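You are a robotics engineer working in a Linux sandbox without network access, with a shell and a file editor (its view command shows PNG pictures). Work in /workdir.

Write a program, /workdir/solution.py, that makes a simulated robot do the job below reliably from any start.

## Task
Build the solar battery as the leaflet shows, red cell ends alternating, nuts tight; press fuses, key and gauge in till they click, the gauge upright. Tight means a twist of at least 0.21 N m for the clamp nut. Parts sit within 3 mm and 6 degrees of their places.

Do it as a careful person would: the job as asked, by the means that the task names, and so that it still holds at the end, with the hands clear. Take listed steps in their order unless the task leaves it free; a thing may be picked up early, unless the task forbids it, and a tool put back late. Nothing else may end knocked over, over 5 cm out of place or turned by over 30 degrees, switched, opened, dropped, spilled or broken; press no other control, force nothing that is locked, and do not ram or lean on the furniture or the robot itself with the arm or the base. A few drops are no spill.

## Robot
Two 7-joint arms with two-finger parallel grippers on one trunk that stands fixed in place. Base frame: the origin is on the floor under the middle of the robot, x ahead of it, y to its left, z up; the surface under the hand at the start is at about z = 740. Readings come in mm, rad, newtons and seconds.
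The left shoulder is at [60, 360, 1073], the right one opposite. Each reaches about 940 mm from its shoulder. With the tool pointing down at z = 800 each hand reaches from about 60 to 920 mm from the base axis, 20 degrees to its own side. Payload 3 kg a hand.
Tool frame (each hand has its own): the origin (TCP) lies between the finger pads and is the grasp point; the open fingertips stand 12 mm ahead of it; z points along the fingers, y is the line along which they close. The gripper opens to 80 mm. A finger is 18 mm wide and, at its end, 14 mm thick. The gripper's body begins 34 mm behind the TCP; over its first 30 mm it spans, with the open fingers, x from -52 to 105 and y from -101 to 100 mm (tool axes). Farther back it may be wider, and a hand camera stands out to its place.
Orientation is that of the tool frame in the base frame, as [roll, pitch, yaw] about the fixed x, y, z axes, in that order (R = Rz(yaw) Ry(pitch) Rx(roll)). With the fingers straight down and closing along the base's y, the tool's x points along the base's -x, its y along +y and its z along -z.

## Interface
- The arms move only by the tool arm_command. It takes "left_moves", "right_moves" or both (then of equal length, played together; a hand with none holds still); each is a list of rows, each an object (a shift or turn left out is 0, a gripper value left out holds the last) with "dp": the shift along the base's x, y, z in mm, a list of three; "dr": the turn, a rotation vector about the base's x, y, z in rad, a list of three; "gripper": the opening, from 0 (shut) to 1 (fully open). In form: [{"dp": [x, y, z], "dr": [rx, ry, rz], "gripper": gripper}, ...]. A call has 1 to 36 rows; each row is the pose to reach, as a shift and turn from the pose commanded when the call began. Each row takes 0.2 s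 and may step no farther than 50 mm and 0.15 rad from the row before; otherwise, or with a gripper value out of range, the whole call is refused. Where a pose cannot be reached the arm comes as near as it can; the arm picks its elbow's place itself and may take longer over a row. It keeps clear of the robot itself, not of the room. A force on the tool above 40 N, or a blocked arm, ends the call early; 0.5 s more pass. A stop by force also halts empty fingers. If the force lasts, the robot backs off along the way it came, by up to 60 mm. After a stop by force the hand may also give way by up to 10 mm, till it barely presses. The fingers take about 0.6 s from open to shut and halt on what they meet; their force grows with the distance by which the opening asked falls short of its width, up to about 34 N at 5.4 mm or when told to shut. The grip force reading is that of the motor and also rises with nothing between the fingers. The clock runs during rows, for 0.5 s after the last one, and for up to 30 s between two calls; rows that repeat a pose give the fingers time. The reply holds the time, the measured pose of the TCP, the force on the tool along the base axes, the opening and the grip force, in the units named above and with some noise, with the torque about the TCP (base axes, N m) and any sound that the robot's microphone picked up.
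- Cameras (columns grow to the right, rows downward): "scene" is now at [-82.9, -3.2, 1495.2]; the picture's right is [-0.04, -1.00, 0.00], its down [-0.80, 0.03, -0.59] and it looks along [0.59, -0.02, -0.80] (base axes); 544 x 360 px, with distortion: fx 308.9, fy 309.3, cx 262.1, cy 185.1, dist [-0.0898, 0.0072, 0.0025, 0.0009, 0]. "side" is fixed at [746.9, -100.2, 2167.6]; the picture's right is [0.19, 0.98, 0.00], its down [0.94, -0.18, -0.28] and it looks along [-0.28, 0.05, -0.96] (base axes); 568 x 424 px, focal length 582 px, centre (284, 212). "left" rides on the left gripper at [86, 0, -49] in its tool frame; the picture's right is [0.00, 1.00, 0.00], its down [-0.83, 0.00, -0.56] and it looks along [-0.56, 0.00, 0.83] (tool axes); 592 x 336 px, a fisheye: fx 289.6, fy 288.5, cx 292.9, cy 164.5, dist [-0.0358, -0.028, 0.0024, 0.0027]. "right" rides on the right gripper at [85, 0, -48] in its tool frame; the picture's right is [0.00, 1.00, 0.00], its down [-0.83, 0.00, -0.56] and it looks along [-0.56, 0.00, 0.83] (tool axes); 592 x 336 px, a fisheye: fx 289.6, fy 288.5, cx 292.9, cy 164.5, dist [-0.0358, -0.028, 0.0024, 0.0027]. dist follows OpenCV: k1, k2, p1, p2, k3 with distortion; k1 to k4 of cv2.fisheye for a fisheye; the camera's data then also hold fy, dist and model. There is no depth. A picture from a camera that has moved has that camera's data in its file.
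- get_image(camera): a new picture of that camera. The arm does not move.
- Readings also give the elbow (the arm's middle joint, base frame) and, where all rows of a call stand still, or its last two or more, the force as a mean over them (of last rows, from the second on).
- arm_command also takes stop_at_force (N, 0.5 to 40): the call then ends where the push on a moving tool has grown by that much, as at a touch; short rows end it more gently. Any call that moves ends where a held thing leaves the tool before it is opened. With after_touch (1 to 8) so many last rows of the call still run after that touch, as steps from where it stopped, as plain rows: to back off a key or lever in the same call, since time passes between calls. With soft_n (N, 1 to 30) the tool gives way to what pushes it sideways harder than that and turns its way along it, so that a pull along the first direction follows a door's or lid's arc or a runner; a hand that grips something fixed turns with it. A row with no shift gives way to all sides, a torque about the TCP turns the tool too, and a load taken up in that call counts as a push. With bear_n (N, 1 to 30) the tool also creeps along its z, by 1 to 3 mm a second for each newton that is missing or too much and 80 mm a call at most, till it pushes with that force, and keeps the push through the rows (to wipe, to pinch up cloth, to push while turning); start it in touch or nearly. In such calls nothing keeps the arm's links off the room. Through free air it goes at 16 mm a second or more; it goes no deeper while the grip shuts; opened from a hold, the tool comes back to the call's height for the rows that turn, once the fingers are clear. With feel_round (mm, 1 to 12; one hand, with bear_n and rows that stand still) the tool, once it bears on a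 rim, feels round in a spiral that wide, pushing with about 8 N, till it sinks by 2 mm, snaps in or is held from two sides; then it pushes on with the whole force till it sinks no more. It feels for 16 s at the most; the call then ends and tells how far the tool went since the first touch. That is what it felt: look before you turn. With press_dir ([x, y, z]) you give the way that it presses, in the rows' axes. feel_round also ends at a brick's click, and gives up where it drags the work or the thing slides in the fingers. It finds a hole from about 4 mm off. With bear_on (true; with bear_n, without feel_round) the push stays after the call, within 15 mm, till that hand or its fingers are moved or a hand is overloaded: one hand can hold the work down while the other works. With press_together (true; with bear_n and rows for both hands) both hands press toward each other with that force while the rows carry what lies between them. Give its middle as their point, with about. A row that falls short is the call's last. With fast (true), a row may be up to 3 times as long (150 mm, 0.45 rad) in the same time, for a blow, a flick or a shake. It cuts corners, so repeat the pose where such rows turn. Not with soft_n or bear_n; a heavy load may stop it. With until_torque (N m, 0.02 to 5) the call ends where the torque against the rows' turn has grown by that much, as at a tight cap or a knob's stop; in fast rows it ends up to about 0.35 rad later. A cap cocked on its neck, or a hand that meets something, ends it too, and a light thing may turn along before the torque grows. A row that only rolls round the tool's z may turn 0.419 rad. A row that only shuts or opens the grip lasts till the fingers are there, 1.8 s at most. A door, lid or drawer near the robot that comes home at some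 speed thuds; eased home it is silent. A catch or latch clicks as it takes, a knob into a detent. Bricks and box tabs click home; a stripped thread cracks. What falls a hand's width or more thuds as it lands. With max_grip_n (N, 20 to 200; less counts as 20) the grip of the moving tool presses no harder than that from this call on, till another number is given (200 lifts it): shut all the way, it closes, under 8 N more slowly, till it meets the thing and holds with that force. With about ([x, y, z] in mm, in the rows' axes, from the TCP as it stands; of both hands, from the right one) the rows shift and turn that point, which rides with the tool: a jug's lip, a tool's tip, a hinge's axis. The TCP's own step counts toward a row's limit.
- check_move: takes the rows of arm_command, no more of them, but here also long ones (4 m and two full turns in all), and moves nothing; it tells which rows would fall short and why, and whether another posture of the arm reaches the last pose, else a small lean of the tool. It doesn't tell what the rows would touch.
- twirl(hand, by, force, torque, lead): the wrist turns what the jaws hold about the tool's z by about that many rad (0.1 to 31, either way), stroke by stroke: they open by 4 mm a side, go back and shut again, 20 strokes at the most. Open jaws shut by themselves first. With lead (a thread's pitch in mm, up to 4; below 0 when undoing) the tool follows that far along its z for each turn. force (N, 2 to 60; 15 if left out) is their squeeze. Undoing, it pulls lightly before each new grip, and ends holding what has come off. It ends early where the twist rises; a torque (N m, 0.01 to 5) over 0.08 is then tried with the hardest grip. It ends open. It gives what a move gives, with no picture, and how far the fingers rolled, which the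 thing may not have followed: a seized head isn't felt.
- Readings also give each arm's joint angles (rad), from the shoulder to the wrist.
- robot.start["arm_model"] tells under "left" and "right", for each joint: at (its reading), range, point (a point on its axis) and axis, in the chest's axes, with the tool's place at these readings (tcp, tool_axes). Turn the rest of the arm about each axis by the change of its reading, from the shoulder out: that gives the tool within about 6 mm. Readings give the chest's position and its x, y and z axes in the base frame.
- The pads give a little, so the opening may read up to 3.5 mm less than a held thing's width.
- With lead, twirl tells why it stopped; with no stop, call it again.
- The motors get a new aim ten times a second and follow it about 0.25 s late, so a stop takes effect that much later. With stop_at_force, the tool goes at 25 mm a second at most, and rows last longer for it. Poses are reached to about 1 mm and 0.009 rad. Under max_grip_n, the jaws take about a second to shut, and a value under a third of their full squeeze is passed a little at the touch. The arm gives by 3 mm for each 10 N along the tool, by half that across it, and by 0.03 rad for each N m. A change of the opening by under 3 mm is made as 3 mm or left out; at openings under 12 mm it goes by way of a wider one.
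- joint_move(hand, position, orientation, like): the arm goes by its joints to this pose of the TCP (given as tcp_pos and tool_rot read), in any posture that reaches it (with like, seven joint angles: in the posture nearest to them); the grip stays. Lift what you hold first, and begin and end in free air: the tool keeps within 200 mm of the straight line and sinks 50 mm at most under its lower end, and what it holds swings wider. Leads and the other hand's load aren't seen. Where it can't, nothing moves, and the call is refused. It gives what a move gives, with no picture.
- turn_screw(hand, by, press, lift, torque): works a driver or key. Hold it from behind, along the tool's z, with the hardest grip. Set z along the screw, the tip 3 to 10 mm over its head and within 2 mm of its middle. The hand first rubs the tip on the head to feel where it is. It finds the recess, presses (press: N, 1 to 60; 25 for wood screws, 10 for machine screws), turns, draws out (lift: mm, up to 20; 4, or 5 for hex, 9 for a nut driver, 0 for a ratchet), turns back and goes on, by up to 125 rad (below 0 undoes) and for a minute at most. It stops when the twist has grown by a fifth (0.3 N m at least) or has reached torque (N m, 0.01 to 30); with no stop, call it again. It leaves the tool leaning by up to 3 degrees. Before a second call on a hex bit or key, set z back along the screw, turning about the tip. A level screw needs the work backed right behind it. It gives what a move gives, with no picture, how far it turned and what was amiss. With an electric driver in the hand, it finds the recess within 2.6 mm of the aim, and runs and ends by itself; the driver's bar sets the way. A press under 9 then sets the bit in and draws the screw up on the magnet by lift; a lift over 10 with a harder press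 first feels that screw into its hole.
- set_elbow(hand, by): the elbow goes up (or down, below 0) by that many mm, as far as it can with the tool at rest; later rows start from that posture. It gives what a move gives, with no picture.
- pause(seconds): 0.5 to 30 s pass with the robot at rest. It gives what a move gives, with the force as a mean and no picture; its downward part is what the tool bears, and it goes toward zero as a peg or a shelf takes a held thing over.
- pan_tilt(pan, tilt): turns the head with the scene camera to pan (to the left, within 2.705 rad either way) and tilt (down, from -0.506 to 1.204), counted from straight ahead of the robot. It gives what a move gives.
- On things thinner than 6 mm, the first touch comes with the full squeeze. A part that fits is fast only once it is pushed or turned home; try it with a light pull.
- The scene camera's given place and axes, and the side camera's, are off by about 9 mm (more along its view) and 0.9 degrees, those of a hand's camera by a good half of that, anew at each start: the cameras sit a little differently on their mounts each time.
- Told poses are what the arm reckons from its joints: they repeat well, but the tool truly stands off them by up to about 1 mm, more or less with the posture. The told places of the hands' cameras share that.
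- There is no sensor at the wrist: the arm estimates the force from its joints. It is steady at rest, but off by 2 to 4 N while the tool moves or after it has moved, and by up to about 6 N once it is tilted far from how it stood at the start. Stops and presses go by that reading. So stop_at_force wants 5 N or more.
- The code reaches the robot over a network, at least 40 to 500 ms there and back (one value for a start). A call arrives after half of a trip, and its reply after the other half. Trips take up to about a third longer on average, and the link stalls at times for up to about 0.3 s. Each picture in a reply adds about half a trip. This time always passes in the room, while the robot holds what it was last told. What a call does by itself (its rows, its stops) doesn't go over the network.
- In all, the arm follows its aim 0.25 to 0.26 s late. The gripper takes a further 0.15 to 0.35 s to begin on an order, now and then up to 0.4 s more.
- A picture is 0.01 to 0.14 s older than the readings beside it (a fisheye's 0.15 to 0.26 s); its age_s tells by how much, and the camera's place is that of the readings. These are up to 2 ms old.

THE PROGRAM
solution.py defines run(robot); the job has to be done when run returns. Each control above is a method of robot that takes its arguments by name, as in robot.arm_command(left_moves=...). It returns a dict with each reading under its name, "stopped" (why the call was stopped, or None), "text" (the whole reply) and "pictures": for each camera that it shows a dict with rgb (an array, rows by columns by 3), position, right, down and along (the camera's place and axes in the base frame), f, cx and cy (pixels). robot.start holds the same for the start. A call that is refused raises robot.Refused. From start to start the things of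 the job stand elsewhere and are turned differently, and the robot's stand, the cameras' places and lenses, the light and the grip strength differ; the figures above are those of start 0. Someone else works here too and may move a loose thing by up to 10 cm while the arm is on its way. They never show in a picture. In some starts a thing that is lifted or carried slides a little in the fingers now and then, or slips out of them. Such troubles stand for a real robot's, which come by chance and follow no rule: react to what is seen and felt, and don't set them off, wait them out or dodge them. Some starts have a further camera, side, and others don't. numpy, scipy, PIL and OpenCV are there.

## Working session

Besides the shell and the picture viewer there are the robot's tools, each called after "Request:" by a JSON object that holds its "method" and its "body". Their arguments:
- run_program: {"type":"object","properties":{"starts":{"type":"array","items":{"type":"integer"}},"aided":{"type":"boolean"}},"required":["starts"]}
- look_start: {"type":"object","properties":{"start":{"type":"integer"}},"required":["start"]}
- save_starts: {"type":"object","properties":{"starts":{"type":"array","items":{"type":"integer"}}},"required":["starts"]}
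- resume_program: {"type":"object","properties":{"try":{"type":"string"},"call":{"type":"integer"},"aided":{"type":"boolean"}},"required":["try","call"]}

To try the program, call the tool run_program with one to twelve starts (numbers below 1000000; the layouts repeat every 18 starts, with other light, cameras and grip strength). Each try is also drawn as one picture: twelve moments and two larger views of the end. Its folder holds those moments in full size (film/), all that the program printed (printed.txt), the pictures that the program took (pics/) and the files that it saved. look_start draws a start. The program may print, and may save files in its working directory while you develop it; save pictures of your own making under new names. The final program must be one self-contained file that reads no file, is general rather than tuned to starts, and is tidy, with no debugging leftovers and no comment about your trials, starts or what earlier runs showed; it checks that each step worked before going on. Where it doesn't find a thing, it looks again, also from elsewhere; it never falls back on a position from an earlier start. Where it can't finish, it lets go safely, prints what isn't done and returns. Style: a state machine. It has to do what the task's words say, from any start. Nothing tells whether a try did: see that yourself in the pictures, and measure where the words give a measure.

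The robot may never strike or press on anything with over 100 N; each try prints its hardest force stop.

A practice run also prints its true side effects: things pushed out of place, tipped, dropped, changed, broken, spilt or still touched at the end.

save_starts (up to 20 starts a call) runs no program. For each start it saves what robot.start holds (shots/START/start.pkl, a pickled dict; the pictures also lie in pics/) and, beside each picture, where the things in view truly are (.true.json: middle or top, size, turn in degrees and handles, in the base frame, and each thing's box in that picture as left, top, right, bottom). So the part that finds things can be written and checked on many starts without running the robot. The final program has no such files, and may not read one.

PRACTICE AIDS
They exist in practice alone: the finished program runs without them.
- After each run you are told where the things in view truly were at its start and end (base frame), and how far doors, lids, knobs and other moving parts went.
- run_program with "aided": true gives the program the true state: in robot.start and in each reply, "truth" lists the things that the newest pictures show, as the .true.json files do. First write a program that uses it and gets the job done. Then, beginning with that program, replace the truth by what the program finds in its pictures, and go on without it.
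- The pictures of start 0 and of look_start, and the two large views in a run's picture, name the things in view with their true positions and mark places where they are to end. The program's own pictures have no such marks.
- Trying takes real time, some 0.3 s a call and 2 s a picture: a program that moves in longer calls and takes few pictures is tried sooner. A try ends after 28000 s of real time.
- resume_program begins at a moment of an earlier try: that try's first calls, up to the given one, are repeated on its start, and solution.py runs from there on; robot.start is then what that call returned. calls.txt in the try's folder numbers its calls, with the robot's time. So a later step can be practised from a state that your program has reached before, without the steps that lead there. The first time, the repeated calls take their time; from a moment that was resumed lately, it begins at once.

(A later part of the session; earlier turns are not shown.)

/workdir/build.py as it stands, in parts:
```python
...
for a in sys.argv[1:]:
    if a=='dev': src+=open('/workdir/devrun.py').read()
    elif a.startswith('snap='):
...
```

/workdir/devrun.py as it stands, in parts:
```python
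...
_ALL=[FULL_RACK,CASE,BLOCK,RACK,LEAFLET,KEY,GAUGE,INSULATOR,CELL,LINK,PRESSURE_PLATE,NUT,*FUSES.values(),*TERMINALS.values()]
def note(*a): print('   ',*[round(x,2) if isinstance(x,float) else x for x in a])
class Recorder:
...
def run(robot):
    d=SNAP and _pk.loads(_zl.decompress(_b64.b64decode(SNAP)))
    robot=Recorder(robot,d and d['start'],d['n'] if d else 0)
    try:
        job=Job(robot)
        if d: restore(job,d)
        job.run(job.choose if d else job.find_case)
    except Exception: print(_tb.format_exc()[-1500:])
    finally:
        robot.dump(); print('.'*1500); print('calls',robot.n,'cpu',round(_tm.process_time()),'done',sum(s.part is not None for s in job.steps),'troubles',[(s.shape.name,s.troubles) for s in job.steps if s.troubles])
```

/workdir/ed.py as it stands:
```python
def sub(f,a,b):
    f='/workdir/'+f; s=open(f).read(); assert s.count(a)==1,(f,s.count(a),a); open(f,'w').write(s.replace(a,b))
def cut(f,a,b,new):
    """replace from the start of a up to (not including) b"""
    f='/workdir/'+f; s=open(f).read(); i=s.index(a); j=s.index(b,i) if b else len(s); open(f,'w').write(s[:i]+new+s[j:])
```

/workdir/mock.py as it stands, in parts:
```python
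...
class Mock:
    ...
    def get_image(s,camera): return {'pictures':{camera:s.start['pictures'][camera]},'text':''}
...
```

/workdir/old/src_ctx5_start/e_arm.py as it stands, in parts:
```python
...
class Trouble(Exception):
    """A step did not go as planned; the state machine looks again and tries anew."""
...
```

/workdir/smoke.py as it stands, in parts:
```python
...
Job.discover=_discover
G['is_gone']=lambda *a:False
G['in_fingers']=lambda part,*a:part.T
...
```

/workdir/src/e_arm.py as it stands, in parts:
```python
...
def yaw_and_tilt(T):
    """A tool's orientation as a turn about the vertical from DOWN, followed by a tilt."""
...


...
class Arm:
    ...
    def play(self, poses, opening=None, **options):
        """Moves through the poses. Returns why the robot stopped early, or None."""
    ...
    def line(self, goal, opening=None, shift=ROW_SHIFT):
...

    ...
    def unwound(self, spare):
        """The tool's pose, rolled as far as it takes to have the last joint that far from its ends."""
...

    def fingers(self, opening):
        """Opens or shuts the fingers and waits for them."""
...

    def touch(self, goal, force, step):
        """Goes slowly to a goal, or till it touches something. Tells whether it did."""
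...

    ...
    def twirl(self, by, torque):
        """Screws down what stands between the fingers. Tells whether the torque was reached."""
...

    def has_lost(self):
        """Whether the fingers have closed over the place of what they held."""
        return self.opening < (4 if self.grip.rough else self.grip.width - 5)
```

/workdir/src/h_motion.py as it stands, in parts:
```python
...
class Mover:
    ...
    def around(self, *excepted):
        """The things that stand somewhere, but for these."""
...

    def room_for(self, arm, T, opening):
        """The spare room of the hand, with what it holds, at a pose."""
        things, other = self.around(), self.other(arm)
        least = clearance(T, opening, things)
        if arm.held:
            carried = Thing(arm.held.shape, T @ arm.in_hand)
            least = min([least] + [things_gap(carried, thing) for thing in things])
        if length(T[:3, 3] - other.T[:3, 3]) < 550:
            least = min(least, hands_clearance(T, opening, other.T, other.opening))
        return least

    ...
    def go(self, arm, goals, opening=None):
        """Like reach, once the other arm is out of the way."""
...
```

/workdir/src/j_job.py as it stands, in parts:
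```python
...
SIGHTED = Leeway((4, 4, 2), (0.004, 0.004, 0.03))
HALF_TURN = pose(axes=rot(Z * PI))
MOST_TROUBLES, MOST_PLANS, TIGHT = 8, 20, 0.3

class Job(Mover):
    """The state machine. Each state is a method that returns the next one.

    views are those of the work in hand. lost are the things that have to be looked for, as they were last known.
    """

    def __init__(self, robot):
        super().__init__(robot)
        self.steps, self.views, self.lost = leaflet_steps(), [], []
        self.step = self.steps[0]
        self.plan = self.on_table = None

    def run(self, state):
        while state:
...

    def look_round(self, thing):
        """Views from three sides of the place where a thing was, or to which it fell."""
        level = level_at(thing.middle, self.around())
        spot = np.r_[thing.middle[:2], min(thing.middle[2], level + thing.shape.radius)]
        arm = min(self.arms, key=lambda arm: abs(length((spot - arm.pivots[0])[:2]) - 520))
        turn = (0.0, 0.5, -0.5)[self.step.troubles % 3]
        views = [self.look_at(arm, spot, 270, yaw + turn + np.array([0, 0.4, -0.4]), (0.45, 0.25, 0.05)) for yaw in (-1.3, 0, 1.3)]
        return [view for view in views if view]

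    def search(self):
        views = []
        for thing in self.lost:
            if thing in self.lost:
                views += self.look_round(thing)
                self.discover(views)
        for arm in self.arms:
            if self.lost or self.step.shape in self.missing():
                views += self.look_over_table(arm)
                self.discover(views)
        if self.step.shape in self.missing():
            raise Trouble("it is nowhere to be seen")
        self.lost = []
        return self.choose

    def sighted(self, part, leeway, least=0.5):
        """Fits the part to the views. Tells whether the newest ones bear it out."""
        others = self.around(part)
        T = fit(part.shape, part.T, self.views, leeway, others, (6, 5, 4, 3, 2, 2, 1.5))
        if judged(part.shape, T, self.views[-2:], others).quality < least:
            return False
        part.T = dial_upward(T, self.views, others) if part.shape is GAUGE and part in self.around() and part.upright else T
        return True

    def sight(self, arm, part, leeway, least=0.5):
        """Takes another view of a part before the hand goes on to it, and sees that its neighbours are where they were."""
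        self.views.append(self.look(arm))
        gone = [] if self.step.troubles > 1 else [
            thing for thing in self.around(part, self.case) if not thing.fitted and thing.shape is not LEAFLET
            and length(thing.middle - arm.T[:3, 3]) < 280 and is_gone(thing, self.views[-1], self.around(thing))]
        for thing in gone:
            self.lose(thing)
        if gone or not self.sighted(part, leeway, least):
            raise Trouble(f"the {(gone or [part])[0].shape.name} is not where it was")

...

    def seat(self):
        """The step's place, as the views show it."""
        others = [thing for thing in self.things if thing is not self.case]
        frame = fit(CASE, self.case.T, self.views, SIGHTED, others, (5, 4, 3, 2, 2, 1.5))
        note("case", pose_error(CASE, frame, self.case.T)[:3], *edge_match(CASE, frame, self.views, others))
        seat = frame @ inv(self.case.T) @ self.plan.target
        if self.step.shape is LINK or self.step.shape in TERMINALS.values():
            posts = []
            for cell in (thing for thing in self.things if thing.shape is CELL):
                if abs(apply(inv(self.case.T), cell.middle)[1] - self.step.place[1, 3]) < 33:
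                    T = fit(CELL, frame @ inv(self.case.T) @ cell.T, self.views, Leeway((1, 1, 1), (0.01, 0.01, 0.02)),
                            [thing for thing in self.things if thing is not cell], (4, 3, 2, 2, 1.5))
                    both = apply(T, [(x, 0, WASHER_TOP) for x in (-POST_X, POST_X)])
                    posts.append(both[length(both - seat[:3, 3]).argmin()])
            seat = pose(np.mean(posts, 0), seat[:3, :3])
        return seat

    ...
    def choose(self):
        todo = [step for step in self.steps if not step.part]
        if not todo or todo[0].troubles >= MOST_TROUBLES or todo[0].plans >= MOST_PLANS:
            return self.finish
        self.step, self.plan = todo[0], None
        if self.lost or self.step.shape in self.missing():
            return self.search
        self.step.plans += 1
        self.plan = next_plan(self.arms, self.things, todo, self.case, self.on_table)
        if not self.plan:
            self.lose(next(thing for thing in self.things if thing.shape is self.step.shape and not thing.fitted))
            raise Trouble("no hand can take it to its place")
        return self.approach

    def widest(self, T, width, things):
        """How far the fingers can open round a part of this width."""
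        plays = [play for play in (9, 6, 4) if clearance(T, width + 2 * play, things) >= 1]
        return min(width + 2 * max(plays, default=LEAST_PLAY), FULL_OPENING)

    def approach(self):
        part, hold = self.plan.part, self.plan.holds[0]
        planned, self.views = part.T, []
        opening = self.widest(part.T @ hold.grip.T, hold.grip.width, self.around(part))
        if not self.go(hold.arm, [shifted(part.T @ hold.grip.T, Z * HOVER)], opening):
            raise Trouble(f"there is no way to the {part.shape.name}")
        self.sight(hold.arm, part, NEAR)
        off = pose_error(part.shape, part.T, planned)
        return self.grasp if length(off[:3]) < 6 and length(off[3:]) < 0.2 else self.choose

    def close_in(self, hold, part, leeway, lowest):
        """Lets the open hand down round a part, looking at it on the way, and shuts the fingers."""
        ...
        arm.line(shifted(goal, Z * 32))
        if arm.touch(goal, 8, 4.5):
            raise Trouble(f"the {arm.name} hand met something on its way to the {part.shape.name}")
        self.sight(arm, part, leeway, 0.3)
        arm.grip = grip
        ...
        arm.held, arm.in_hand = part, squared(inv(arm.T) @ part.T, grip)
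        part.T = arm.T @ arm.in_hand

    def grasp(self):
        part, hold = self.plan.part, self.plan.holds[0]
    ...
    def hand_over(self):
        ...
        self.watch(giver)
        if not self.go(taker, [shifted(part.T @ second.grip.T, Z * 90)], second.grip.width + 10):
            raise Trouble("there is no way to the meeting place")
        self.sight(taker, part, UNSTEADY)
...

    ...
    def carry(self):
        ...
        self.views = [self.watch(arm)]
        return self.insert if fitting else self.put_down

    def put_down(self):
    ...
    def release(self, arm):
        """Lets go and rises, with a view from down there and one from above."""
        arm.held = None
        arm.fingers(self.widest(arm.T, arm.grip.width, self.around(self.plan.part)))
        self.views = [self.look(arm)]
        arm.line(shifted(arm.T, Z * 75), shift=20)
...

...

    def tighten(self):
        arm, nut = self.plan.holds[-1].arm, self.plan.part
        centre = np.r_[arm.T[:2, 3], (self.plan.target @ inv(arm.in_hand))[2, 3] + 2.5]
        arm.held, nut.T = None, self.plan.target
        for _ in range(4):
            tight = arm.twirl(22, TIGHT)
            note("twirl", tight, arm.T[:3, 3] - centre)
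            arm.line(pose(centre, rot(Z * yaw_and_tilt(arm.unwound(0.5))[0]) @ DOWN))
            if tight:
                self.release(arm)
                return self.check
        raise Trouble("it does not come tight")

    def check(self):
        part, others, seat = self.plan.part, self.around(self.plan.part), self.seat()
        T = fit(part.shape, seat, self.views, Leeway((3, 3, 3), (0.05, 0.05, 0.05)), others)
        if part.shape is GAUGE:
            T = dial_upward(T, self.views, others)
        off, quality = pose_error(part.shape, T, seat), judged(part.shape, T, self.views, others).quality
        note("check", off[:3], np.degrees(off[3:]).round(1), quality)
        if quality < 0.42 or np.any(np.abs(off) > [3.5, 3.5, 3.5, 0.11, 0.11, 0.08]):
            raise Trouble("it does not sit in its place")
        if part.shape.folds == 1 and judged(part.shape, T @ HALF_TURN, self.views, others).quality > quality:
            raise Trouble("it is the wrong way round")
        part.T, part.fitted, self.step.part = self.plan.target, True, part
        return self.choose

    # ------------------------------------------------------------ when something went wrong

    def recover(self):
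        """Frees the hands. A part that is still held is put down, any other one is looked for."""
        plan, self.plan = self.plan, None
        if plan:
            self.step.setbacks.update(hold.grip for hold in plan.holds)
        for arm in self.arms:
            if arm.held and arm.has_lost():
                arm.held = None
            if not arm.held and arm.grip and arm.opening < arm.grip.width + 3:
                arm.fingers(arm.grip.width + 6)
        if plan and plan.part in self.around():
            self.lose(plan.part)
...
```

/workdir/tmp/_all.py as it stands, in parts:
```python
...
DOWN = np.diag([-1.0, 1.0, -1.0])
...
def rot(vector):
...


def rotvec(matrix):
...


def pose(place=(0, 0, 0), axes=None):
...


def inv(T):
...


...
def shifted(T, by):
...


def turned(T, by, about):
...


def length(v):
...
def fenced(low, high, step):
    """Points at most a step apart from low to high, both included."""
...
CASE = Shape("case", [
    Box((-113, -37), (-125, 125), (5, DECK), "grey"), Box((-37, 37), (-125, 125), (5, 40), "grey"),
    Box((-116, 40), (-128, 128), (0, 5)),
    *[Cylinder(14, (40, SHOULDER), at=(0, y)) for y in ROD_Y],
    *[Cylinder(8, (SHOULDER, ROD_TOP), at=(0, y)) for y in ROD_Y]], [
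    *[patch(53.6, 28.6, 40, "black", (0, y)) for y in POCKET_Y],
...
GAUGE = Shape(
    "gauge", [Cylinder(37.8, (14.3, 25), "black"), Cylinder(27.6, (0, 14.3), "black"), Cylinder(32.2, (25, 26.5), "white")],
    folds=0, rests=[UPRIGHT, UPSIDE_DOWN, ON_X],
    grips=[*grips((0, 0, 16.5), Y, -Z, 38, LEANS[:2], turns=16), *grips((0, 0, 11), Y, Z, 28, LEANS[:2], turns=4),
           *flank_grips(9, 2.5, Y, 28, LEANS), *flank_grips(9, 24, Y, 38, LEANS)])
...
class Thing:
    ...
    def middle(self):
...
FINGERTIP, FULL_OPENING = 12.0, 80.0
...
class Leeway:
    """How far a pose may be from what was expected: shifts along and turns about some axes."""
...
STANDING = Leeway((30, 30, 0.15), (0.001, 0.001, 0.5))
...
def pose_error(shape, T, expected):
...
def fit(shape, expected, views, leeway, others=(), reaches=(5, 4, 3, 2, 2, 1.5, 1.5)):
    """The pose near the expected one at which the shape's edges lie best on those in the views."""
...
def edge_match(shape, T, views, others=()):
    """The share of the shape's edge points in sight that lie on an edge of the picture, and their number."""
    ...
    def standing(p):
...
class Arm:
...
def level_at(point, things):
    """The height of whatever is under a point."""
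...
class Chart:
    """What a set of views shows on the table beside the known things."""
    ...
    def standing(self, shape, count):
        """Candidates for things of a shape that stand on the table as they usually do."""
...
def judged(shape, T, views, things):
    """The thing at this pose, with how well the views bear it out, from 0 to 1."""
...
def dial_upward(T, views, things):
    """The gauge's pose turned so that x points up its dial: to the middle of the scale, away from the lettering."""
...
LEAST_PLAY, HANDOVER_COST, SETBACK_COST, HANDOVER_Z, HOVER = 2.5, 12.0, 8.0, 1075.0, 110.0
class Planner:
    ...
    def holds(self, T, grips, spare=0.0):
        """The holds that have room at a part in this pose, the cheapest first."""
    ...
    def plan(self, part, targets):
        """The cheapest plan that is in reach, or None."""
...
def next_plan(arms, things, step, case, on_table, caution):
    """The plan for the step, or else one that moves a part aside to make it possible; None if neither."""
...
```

View /workdir/tmp/a.png

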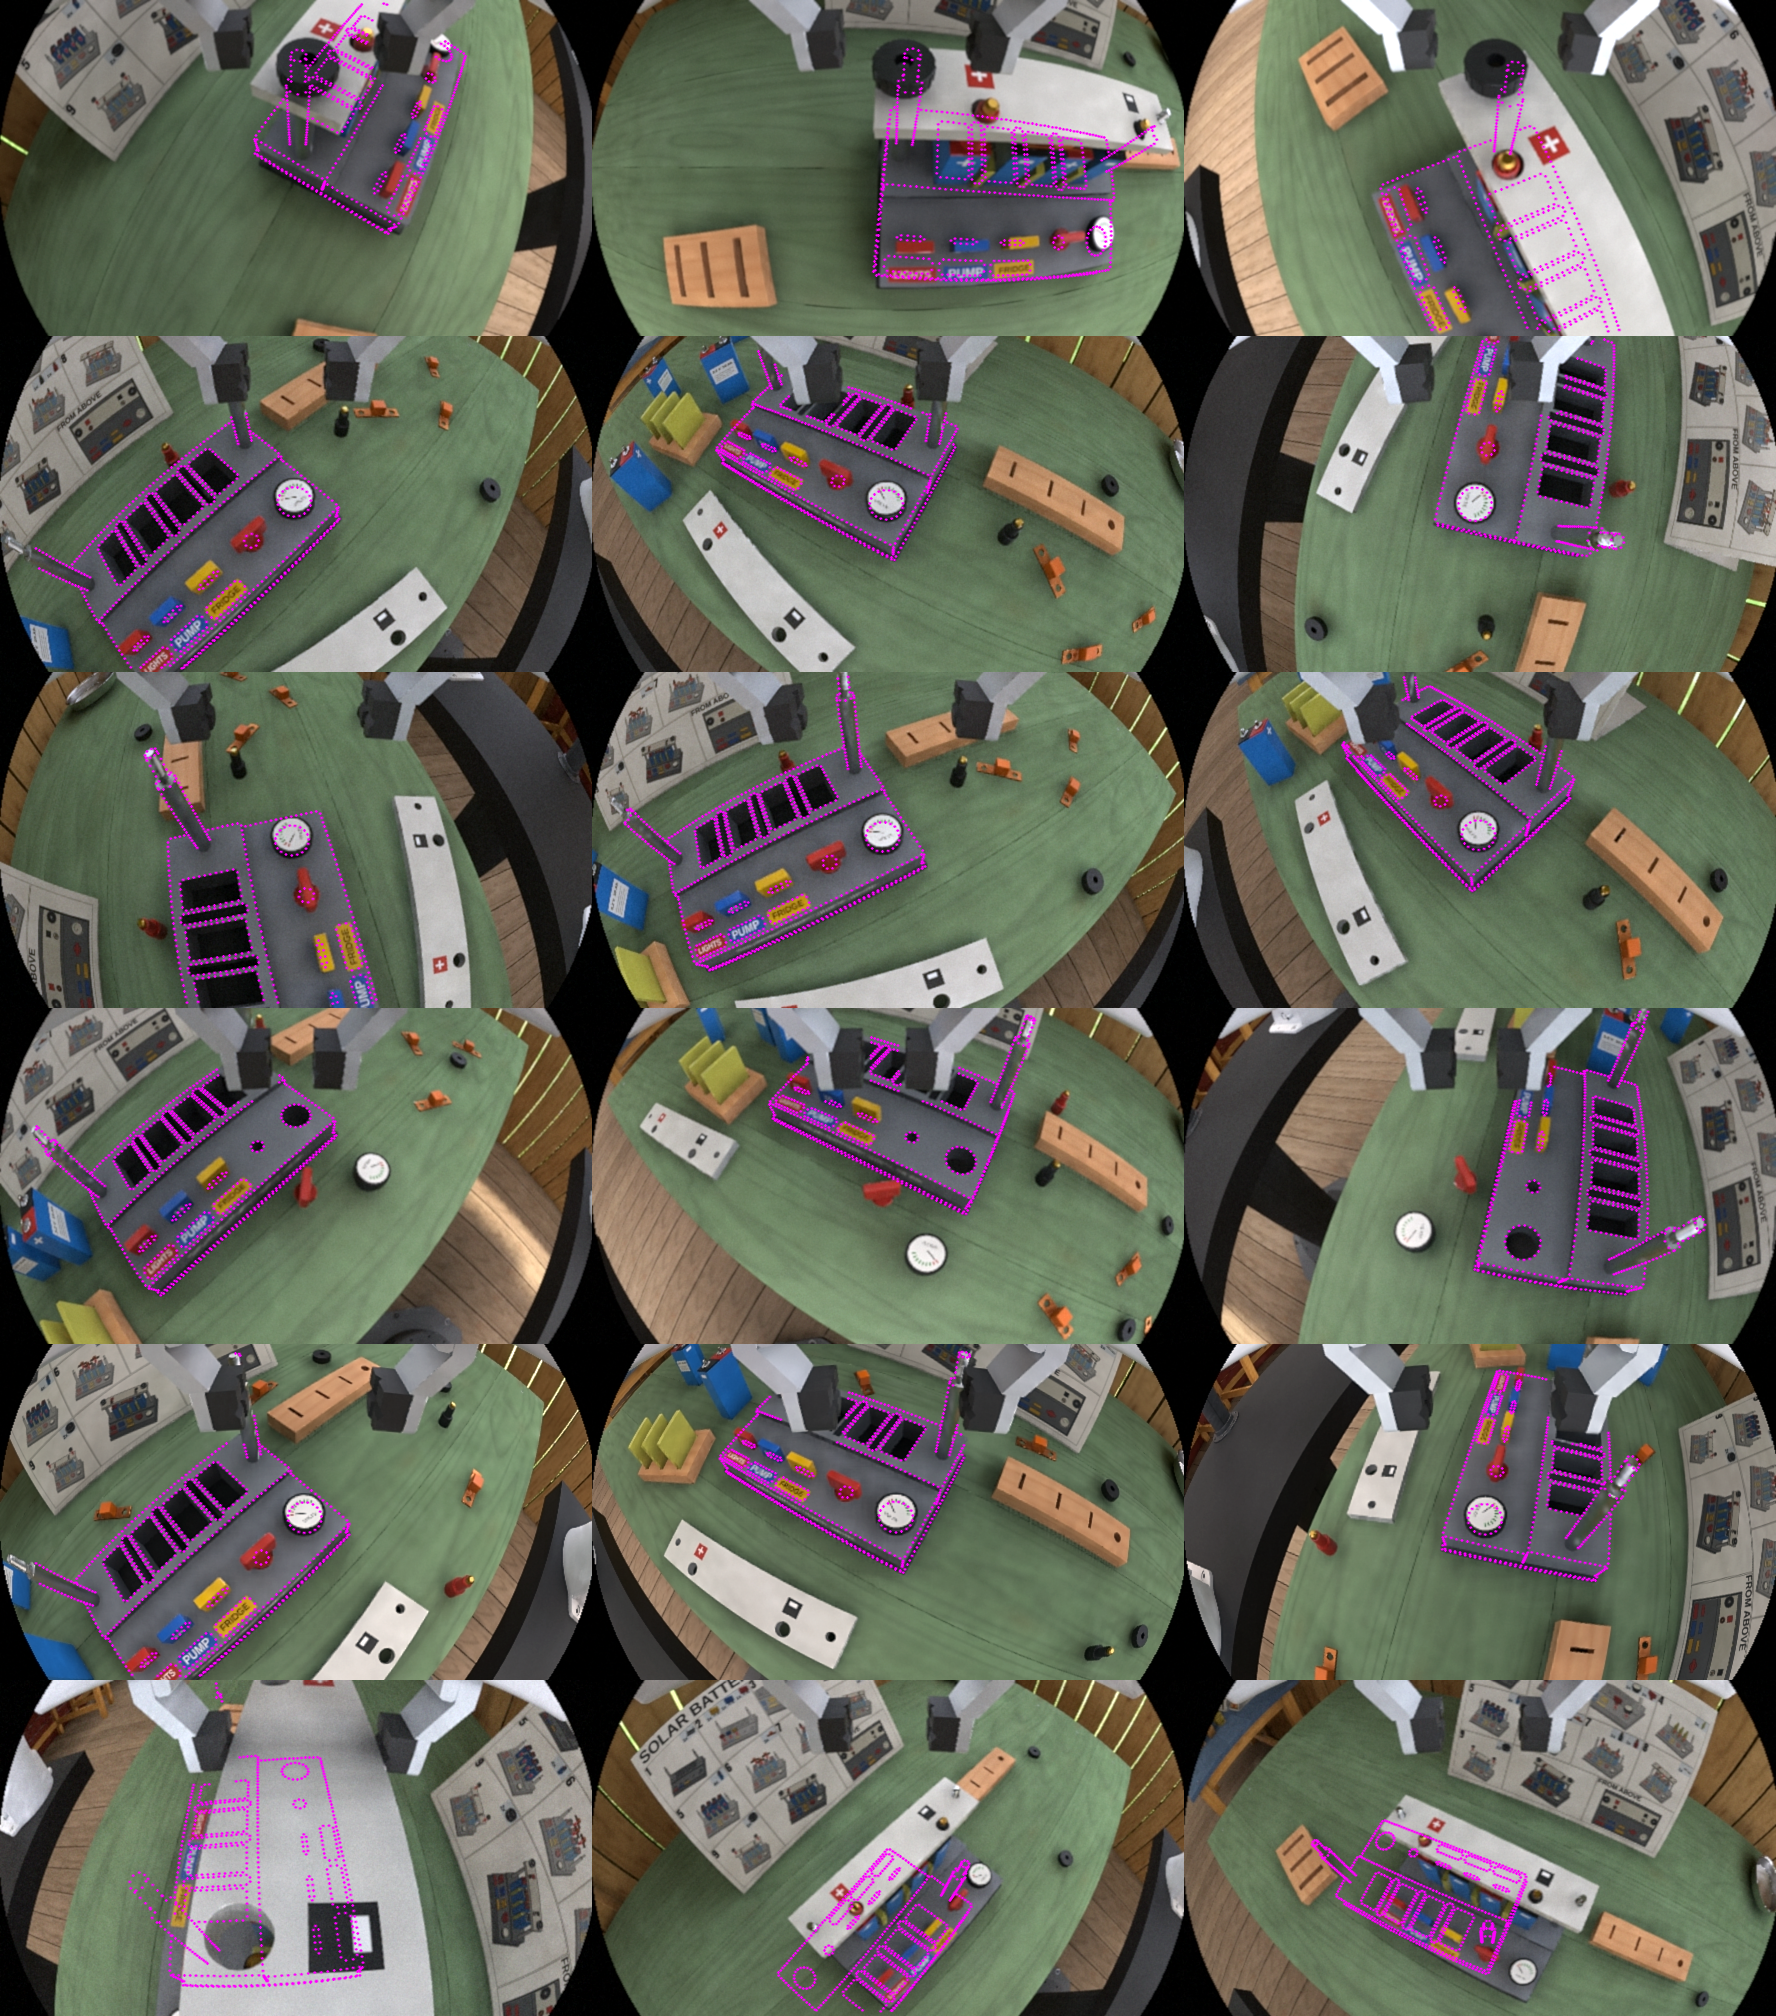

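```bash
cd /workdir && python3 - <<'E'
from ed import *
J='src/j_job.py'
sub(J,'MOST_TROUBLES, MOST_PLANS, TIGHT = 8, 20, 0.3','MOST_TROUBLES, MOST_PLANS = 8, 20\nSEATED_TWIST, MOST_TWIST, LAST_TURN = 0.25, 0.45, 0.4')
sub(J,'''    views are those of the work in hand. lost are the things that have to be looked for, as they were last known.
''','''    views are those of the work in hand. lost are the things that have to be looked for, as they were last known.
    case_checked tells whether the case has been looked for since a part was last taken up or let go.
''')
sub(J,'''        self.plan = self.on_table = None
''','''        self.plan = self.on_table = None
        self.case_checked = False
''')
sub(J,'''    def look_round(self, thing):
        """Views from three sides of the place where a thing was, or to which it fell."""
        level = level_at(thing.middle, self.around())
        spot = np.r_[thing.middle[:2], min(thing.middle[2], level + thing.shape.radius)]
        arm = min(self.arms, key=lambda arm: abs(length((spot - arm.pivots[0])[:2]) - 520))
''','''    def look_round(self, spot, arm):
        """Views of a spot from three sides."""
''')
sub(J,'''                views += self.look_round(thing)
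''','''                level = level_at(thing.middle, self.around())
                spot = np.r_[thing.middle[:2], min(thing.middle[2], level + thing.shape.radius)]
                views += self.look_round(spot, min(self.arms, key=lambda arm: abs(length((spot - arm.pivots[0])[:2]) - 520)))
''')
cut(J,'    def sighted(self','    def sight(self','''    def follow_case(self):
        """Looks from farther off where the case stands now. What is fitted to it has gone along."""
        arm, fitted = self.plan.holds[-1].arm, [thing for thing in self.things if thing.fitted]
        spot = (self.case.middle + self.plan.target[:3, 3]) / 2
        views, loose, found = self.look_round(spot, arm), self.around(self.case, *fitted), []
        for guess in [self.case, *Chart(views, loose, self.on_table).standing(CASE, 1)] if views else ():
            others = loose + [Thing(thing.shape, guess.T @ inv(self.case.T) @ thing.T) for thing in fitted]
            found.append(judged(CASE, fit(CASE, guess.T, views, STANDING, others), views, others))
        best = max(found, key=lambda case: case.quality, default=self.case)
        note("follow", pose_error(CASE, best.T, self.case.T), [round(case.quality, 2) for case in found])
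        if best.quality > 0.5:
            move = best.T @ inv(self.case.T)
            self.plan.target = move @ self.plan.target
            for thing in [self.case, *fitted]:
                thing.T = move @ thing.T
        self.views, self.case_checked = self.views + views, True
        return self.carry if arm.held else self.check

    def sighted(self, part, leeway, least=0.5):
        """Fits the part to the views. Tells whether the newest ones bear it out."""
        others, found = self.around(part), []
        for turn in (0, -0.16, 0.16):
            T = fit(part.shape, turned(part.T, Z * turn, part.middle), self.views, leeway, others, (6, 5, 4, 3, 2, 2, 1.5))
            found.append((judged(part.shape, T, self.views[-2:], others).quality - 0.2 * abs(turn), T))
        quality, T = max(found, key=lambda candidate: candidate[0])
        if quality < least:
            return False
        part.T = dial_upward(T, self.views, others) if part.shape is GAUGE and part in self.around() and part.upright else T
        return True

''')
cut(J,'    def seat(self','        seat = frame @ inv','''    def case_in_view(self):
        """The case's pose as the views show it, and whether they fail to bear that out."""
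        others = [thing for thing in self.things if thing is not self.case]
        frame = fit(CASE, self.case.T, self.views, SIGHTED, others, (5, 4, 3, 2, 2, 1.5))
        match, count = edge_match(CASE, frame, self.views, others)
        note("case", pose_error(CASE, frame, self.case.T)[:3], match, count)
        return frame, match < 0.36 and count > 120

    def seat(self):
        """The step's place, as the views show it."""
        frame = self.case_in_view()[0]
''')
sub(J,'''        self.plan = next_plan(self.arms, self.things, todo, self.case, self.on_table)
''','''        self.plan = next(filter(None, (next_plan(self.arms, self.things, self.step, self.case, self.on_table, caution)
                                       for caution in range(min(2 * self.step.bumps, 4), -1, -2))), None)
''')
cut(J,'    def widest(self','    def approach','''    def widest(self, arm, T, width, least=LEAST_PLAY):
        """How far the fingers can open round the plan's part where it has this width."""
        plays = [play for play in (9, 6, 4) if self.room_for(arm, T, width + 2 * play, self.plan.part) >= 1]
        return min(width + 2 * max([least, *plays]), FULL_OPENING)

''')
sub(J,'self.widest(part.T @ hold.grip.T, hold.grip.width, self.around(part))','self.widest(hold.arm, part.T @ hold.grip.T, hold.grip.width)')
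sub(J,'''        if arm.touch(goal, 8, 4.5):
''','''        if arm.touch(goal, 8, 4.5):
            self.step.bumps += 1
''')
sub(J,'''        part.T = arm.T @ arm.in_hand

''','''        part.T, self.case_checked = arm.T @ arm.in_hand, False

''')
sub(J,'''        if not self.go(taker, [shifted(part.T @ second.grip.T, Z * 90)], second.grip.width + 10):
''','''        goal = part.T @ second.grip.T
        if not self.go(taker, [shifted(goal, Z * 90)], self.widest(taker, goal, second.grip.width, 5)):
''')
sub(J,'''        return self.insert if fitting else self.put_down
''','''        if not fitting:
            return self.put_down
        in_doubt = self.step.troubles > 1 or self.case_in_view()[1]
        return self.follow_case if in_doubt and not self.case_checked else self.insert
''')
sub(J,'''        arm.held = None
        arm.fingers(self.widest(arm.T, arm.grip.width, self.around(self.plan.part)))
''','''        arm.held, self.case_checked = None, False
        arm.fingers(self.widest(arm, arm.T, arm.grip.width))
''')
cut(J,'    def tighten(self','    # ------------------------------------------------------------ when something','''    def tighten(self):
        """Runs the nut down till it has twice been felt to bear, and then gives it a last turn with the hardest grip."""
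        arm, nut = self.plan.holds[-1].arm, self.plan.part
        centre = np.r_[arm.T[:2, 3], (self.plan.target @ inv(arm.in_hand))[2, 3] + 2.5]
        arm.held, nut.T, stops = None, self.plan.target, 0
        for _ in range(7):
            stops += arm.twirl(22, SEATED_TWIST)
            note("twirl", stops, arm.T[:3, 3] - centre)
            arm.line(pose(centre, rot(Z * yaw_and_tilt(arm.unwound(LAST_TURN + 0.3))[0]) @ DOWN))
            if stops == 2:
                arm.wring(LAST_TURN, MOST_TWIST)
                self.release(arm)
                return self.check
        raise Trouble("it does not come tight")

    def fault(self):
        """What the views show to be wrong with the part that was just fitted, or None."""
        shape, others, seat = self.step.shape, self.around(self.plan.part), self.seat()
        T = fit(shape, seat, self.views, Leeway((3, 3, 3), (0.05, 0.05, 0.05)), others)
        if shape is GAUGE:
            T = dial_upward(T, self.views, others)
        off, quality = pose_error(shape, T, seat), judged(shape, T, self.views, others).quality
        note("check", off[:3], np.degrees(off[3:]).round(1), quality)
        if quality < 0.42 or np.any(np.abs(off) > [3.5, 3.5, 3.5, 0.11, 0.11, 0.09]):
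            return "it does not sit in its place"
        if shape.folds == 1 and judged(shape, T @ HALF_TURN, self.views, others).quality > quality:
            return "it is the wrong way round"
        return None

    def check(self):
        """A part that seems amiss gets a second look before it is taken out again."""
        if fault := self.fault():
            if not self.case_checked:
                return self.follow_case
            raise Trouble(fault)
        self.step.part = part = self.plan.part
        part.T, part.fitted = self.plan.target, True
        return self.choose

''')
sub('src/h_motion.py','''    def room_for(self, arm, T, opening):
        """The spare room of the hand, with what it holds, at a pose."""
        things, other = self.around(), self.other(arm)
''','''    def room_for(self, arm, T, opening, *excepted):
        """The spare room of the hand, with what it holds, at a pose."""
        things, other = self.around(*excepted), self.other(arm)
''')
sub('src/e_arm.py','''    def has_lost(self):''','''    def wring(self, by, most):
        """Grips as hard as it can and screws down by a further angle, unless the torque gets too high."""
        self.fingers(0)
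        self.play([turned(self.T, -Z * turn, self.T[:3, 3]) for turn in [*fenced(0, by, 0.04), by]], until_torque=most)

    def has_lost(self):''')
sub('devrun.py',"print('.'*1500); ","")
E
export OMP_NUM_THREADS=1 OPENBLAS_NUM_THREADS=1; sed -i "s/^G\['is_gone'\]/G['edge_match']=lambda *a:(0.8,500)\nG['is_gone']/" smoke.py; python3 build.py dev && python3 smoke.py 2 | tail -12 | cut -c1-150
```

```text
@412 link at [ 430. -447.  749.] right w15 p[ 0. -0. 18.] z[ 0.    0.15 -0.99] to [584. -93. 855.] yaw 1.6 cpu 19
@432 red terminal at [ 479. -320.  761.] right w12 p[ 0.  0. 35.] z[ 0.  0. -1.] to [554.  17. 855.] yaw 0.0 cpu 20
@454 black terminal at [ 321. -272.  761.] right w12 p[ 1.  0. 37.] z[-0.26 -0.15 -0.96] to [ 554. -115.  855.] yaw 2.6 cpu 21
@474 pressure plate at [371. -43. 746.] right w54 p[ 0.  0. 14.] z[ 0.  0. -1.] to [569. -49. 875.] yaw 1.6 cpu 21
@494 nut at [ 367. -201.  749.] left w30 p[ 0.  0. 17.] z[ 0.  0. -1.] to [569.  61. 887.] yaw -0.5 cpu 22
@521 nut at [ 373. -286.  748.] right w30 p[ 0.  0. 17.] z[ 0.  0. -1.] to [ 570. -159.  887.] yaw 0.0 cpu 22
MOCK: out of reach right [ 373.04 -285.7   756.97]
MOCK: out of reach right [ 373.04 -285.7   756.97]
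MOCK: out of reach right [ 373.04 -285.7   866.97]
the battery is built
calls 552 cpu 22 done 20 troubles []
start 2 calls 351 rows 2608
```

```bash
cd /workdir && python3 - <<'E'
from ed import *
sub('devrun.py','''def note(*a):''','''_print=print; _lines=[]
def print(*a,**k):
    _lines.append(' '.join(str(x) for x in a))
    if OFFLINE: _print(*a,**k)
def note(*a):''')
sub('devrun.py','''if s.troubles])''','''if s.troubles])
        if not OFFLINE: open('log.txt','w').write('\\n'.join(_lines)+'\\n'); _print('\\n'.join([l for l in _lines if l[0] not in ' @'][-8:]))''')
E
cat > x_wring.py <<'E'

_wring=Arm.wring; _count=[0]
def _dev_wring(a,by,most):
    def yaw():
        r=a.robot.get_image(camera=a.name); c=[t for t in r.get('truth',[]) if 'nut' in t['name'] and length(np.array(t['centre'][:2])-a.T[:2,3])<10]
        return c[0]['yaw'] if c else None
    y0=yaw(); T=a.T; _wring(a,by,most); tq=a.torque[2]; y1=yaw(); rolled=length(rotvec(a.T@inv(T))); y2=None; _count[0]+=1
    if _count[0]==2:
        a.fingers(40); a.line(pose(a.T[:3,3],T[:3,:3])); _wring(a,0.45,3); y2=yaw()
    note('WRING grip',a.robot.log[-2][2].get(a.name+'_grip_force'),'rolled',round(np.degrees(rolled)),'torque',tq,'nut yaw',y0,y1,y2)
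Arm.wring=_dev_wring
E
cat > fix.sh <<'E'
#!/bin/bash
# fix.sh RUN: put the dev log where the tools read it
for d in runs/$1*; do [ -f $d/log.txt ] && cp $d/log.txt $d/printed.txt; done
E
chmod +x fix.sh; export OMP_NUM_THREADS=1 OPENBLAS_NUM_THREADS=1; python3 build.py dev x_wring.py && python3 smoke.py 5 | tail -4 | cut -c1-150
```

```text
@530 nut at [ 671. -202.  748.] right w30 p[ 0.  0. 17.] z[ 0.  0. -1.] to [570.  39. 886.] yaw -0.0 cpu 22
the battery is built
calls 566 cpu 23 done 20 troubles []
start 5 calls 363 rows 2708
solution.py:996: UserWarning: Gimbal lock detected. Setting third angle to zero since it is not possible to uniquely determine all angles.
  reply = self.robot.arm_command(**{self.name + "_moves": rows}, **options)
```

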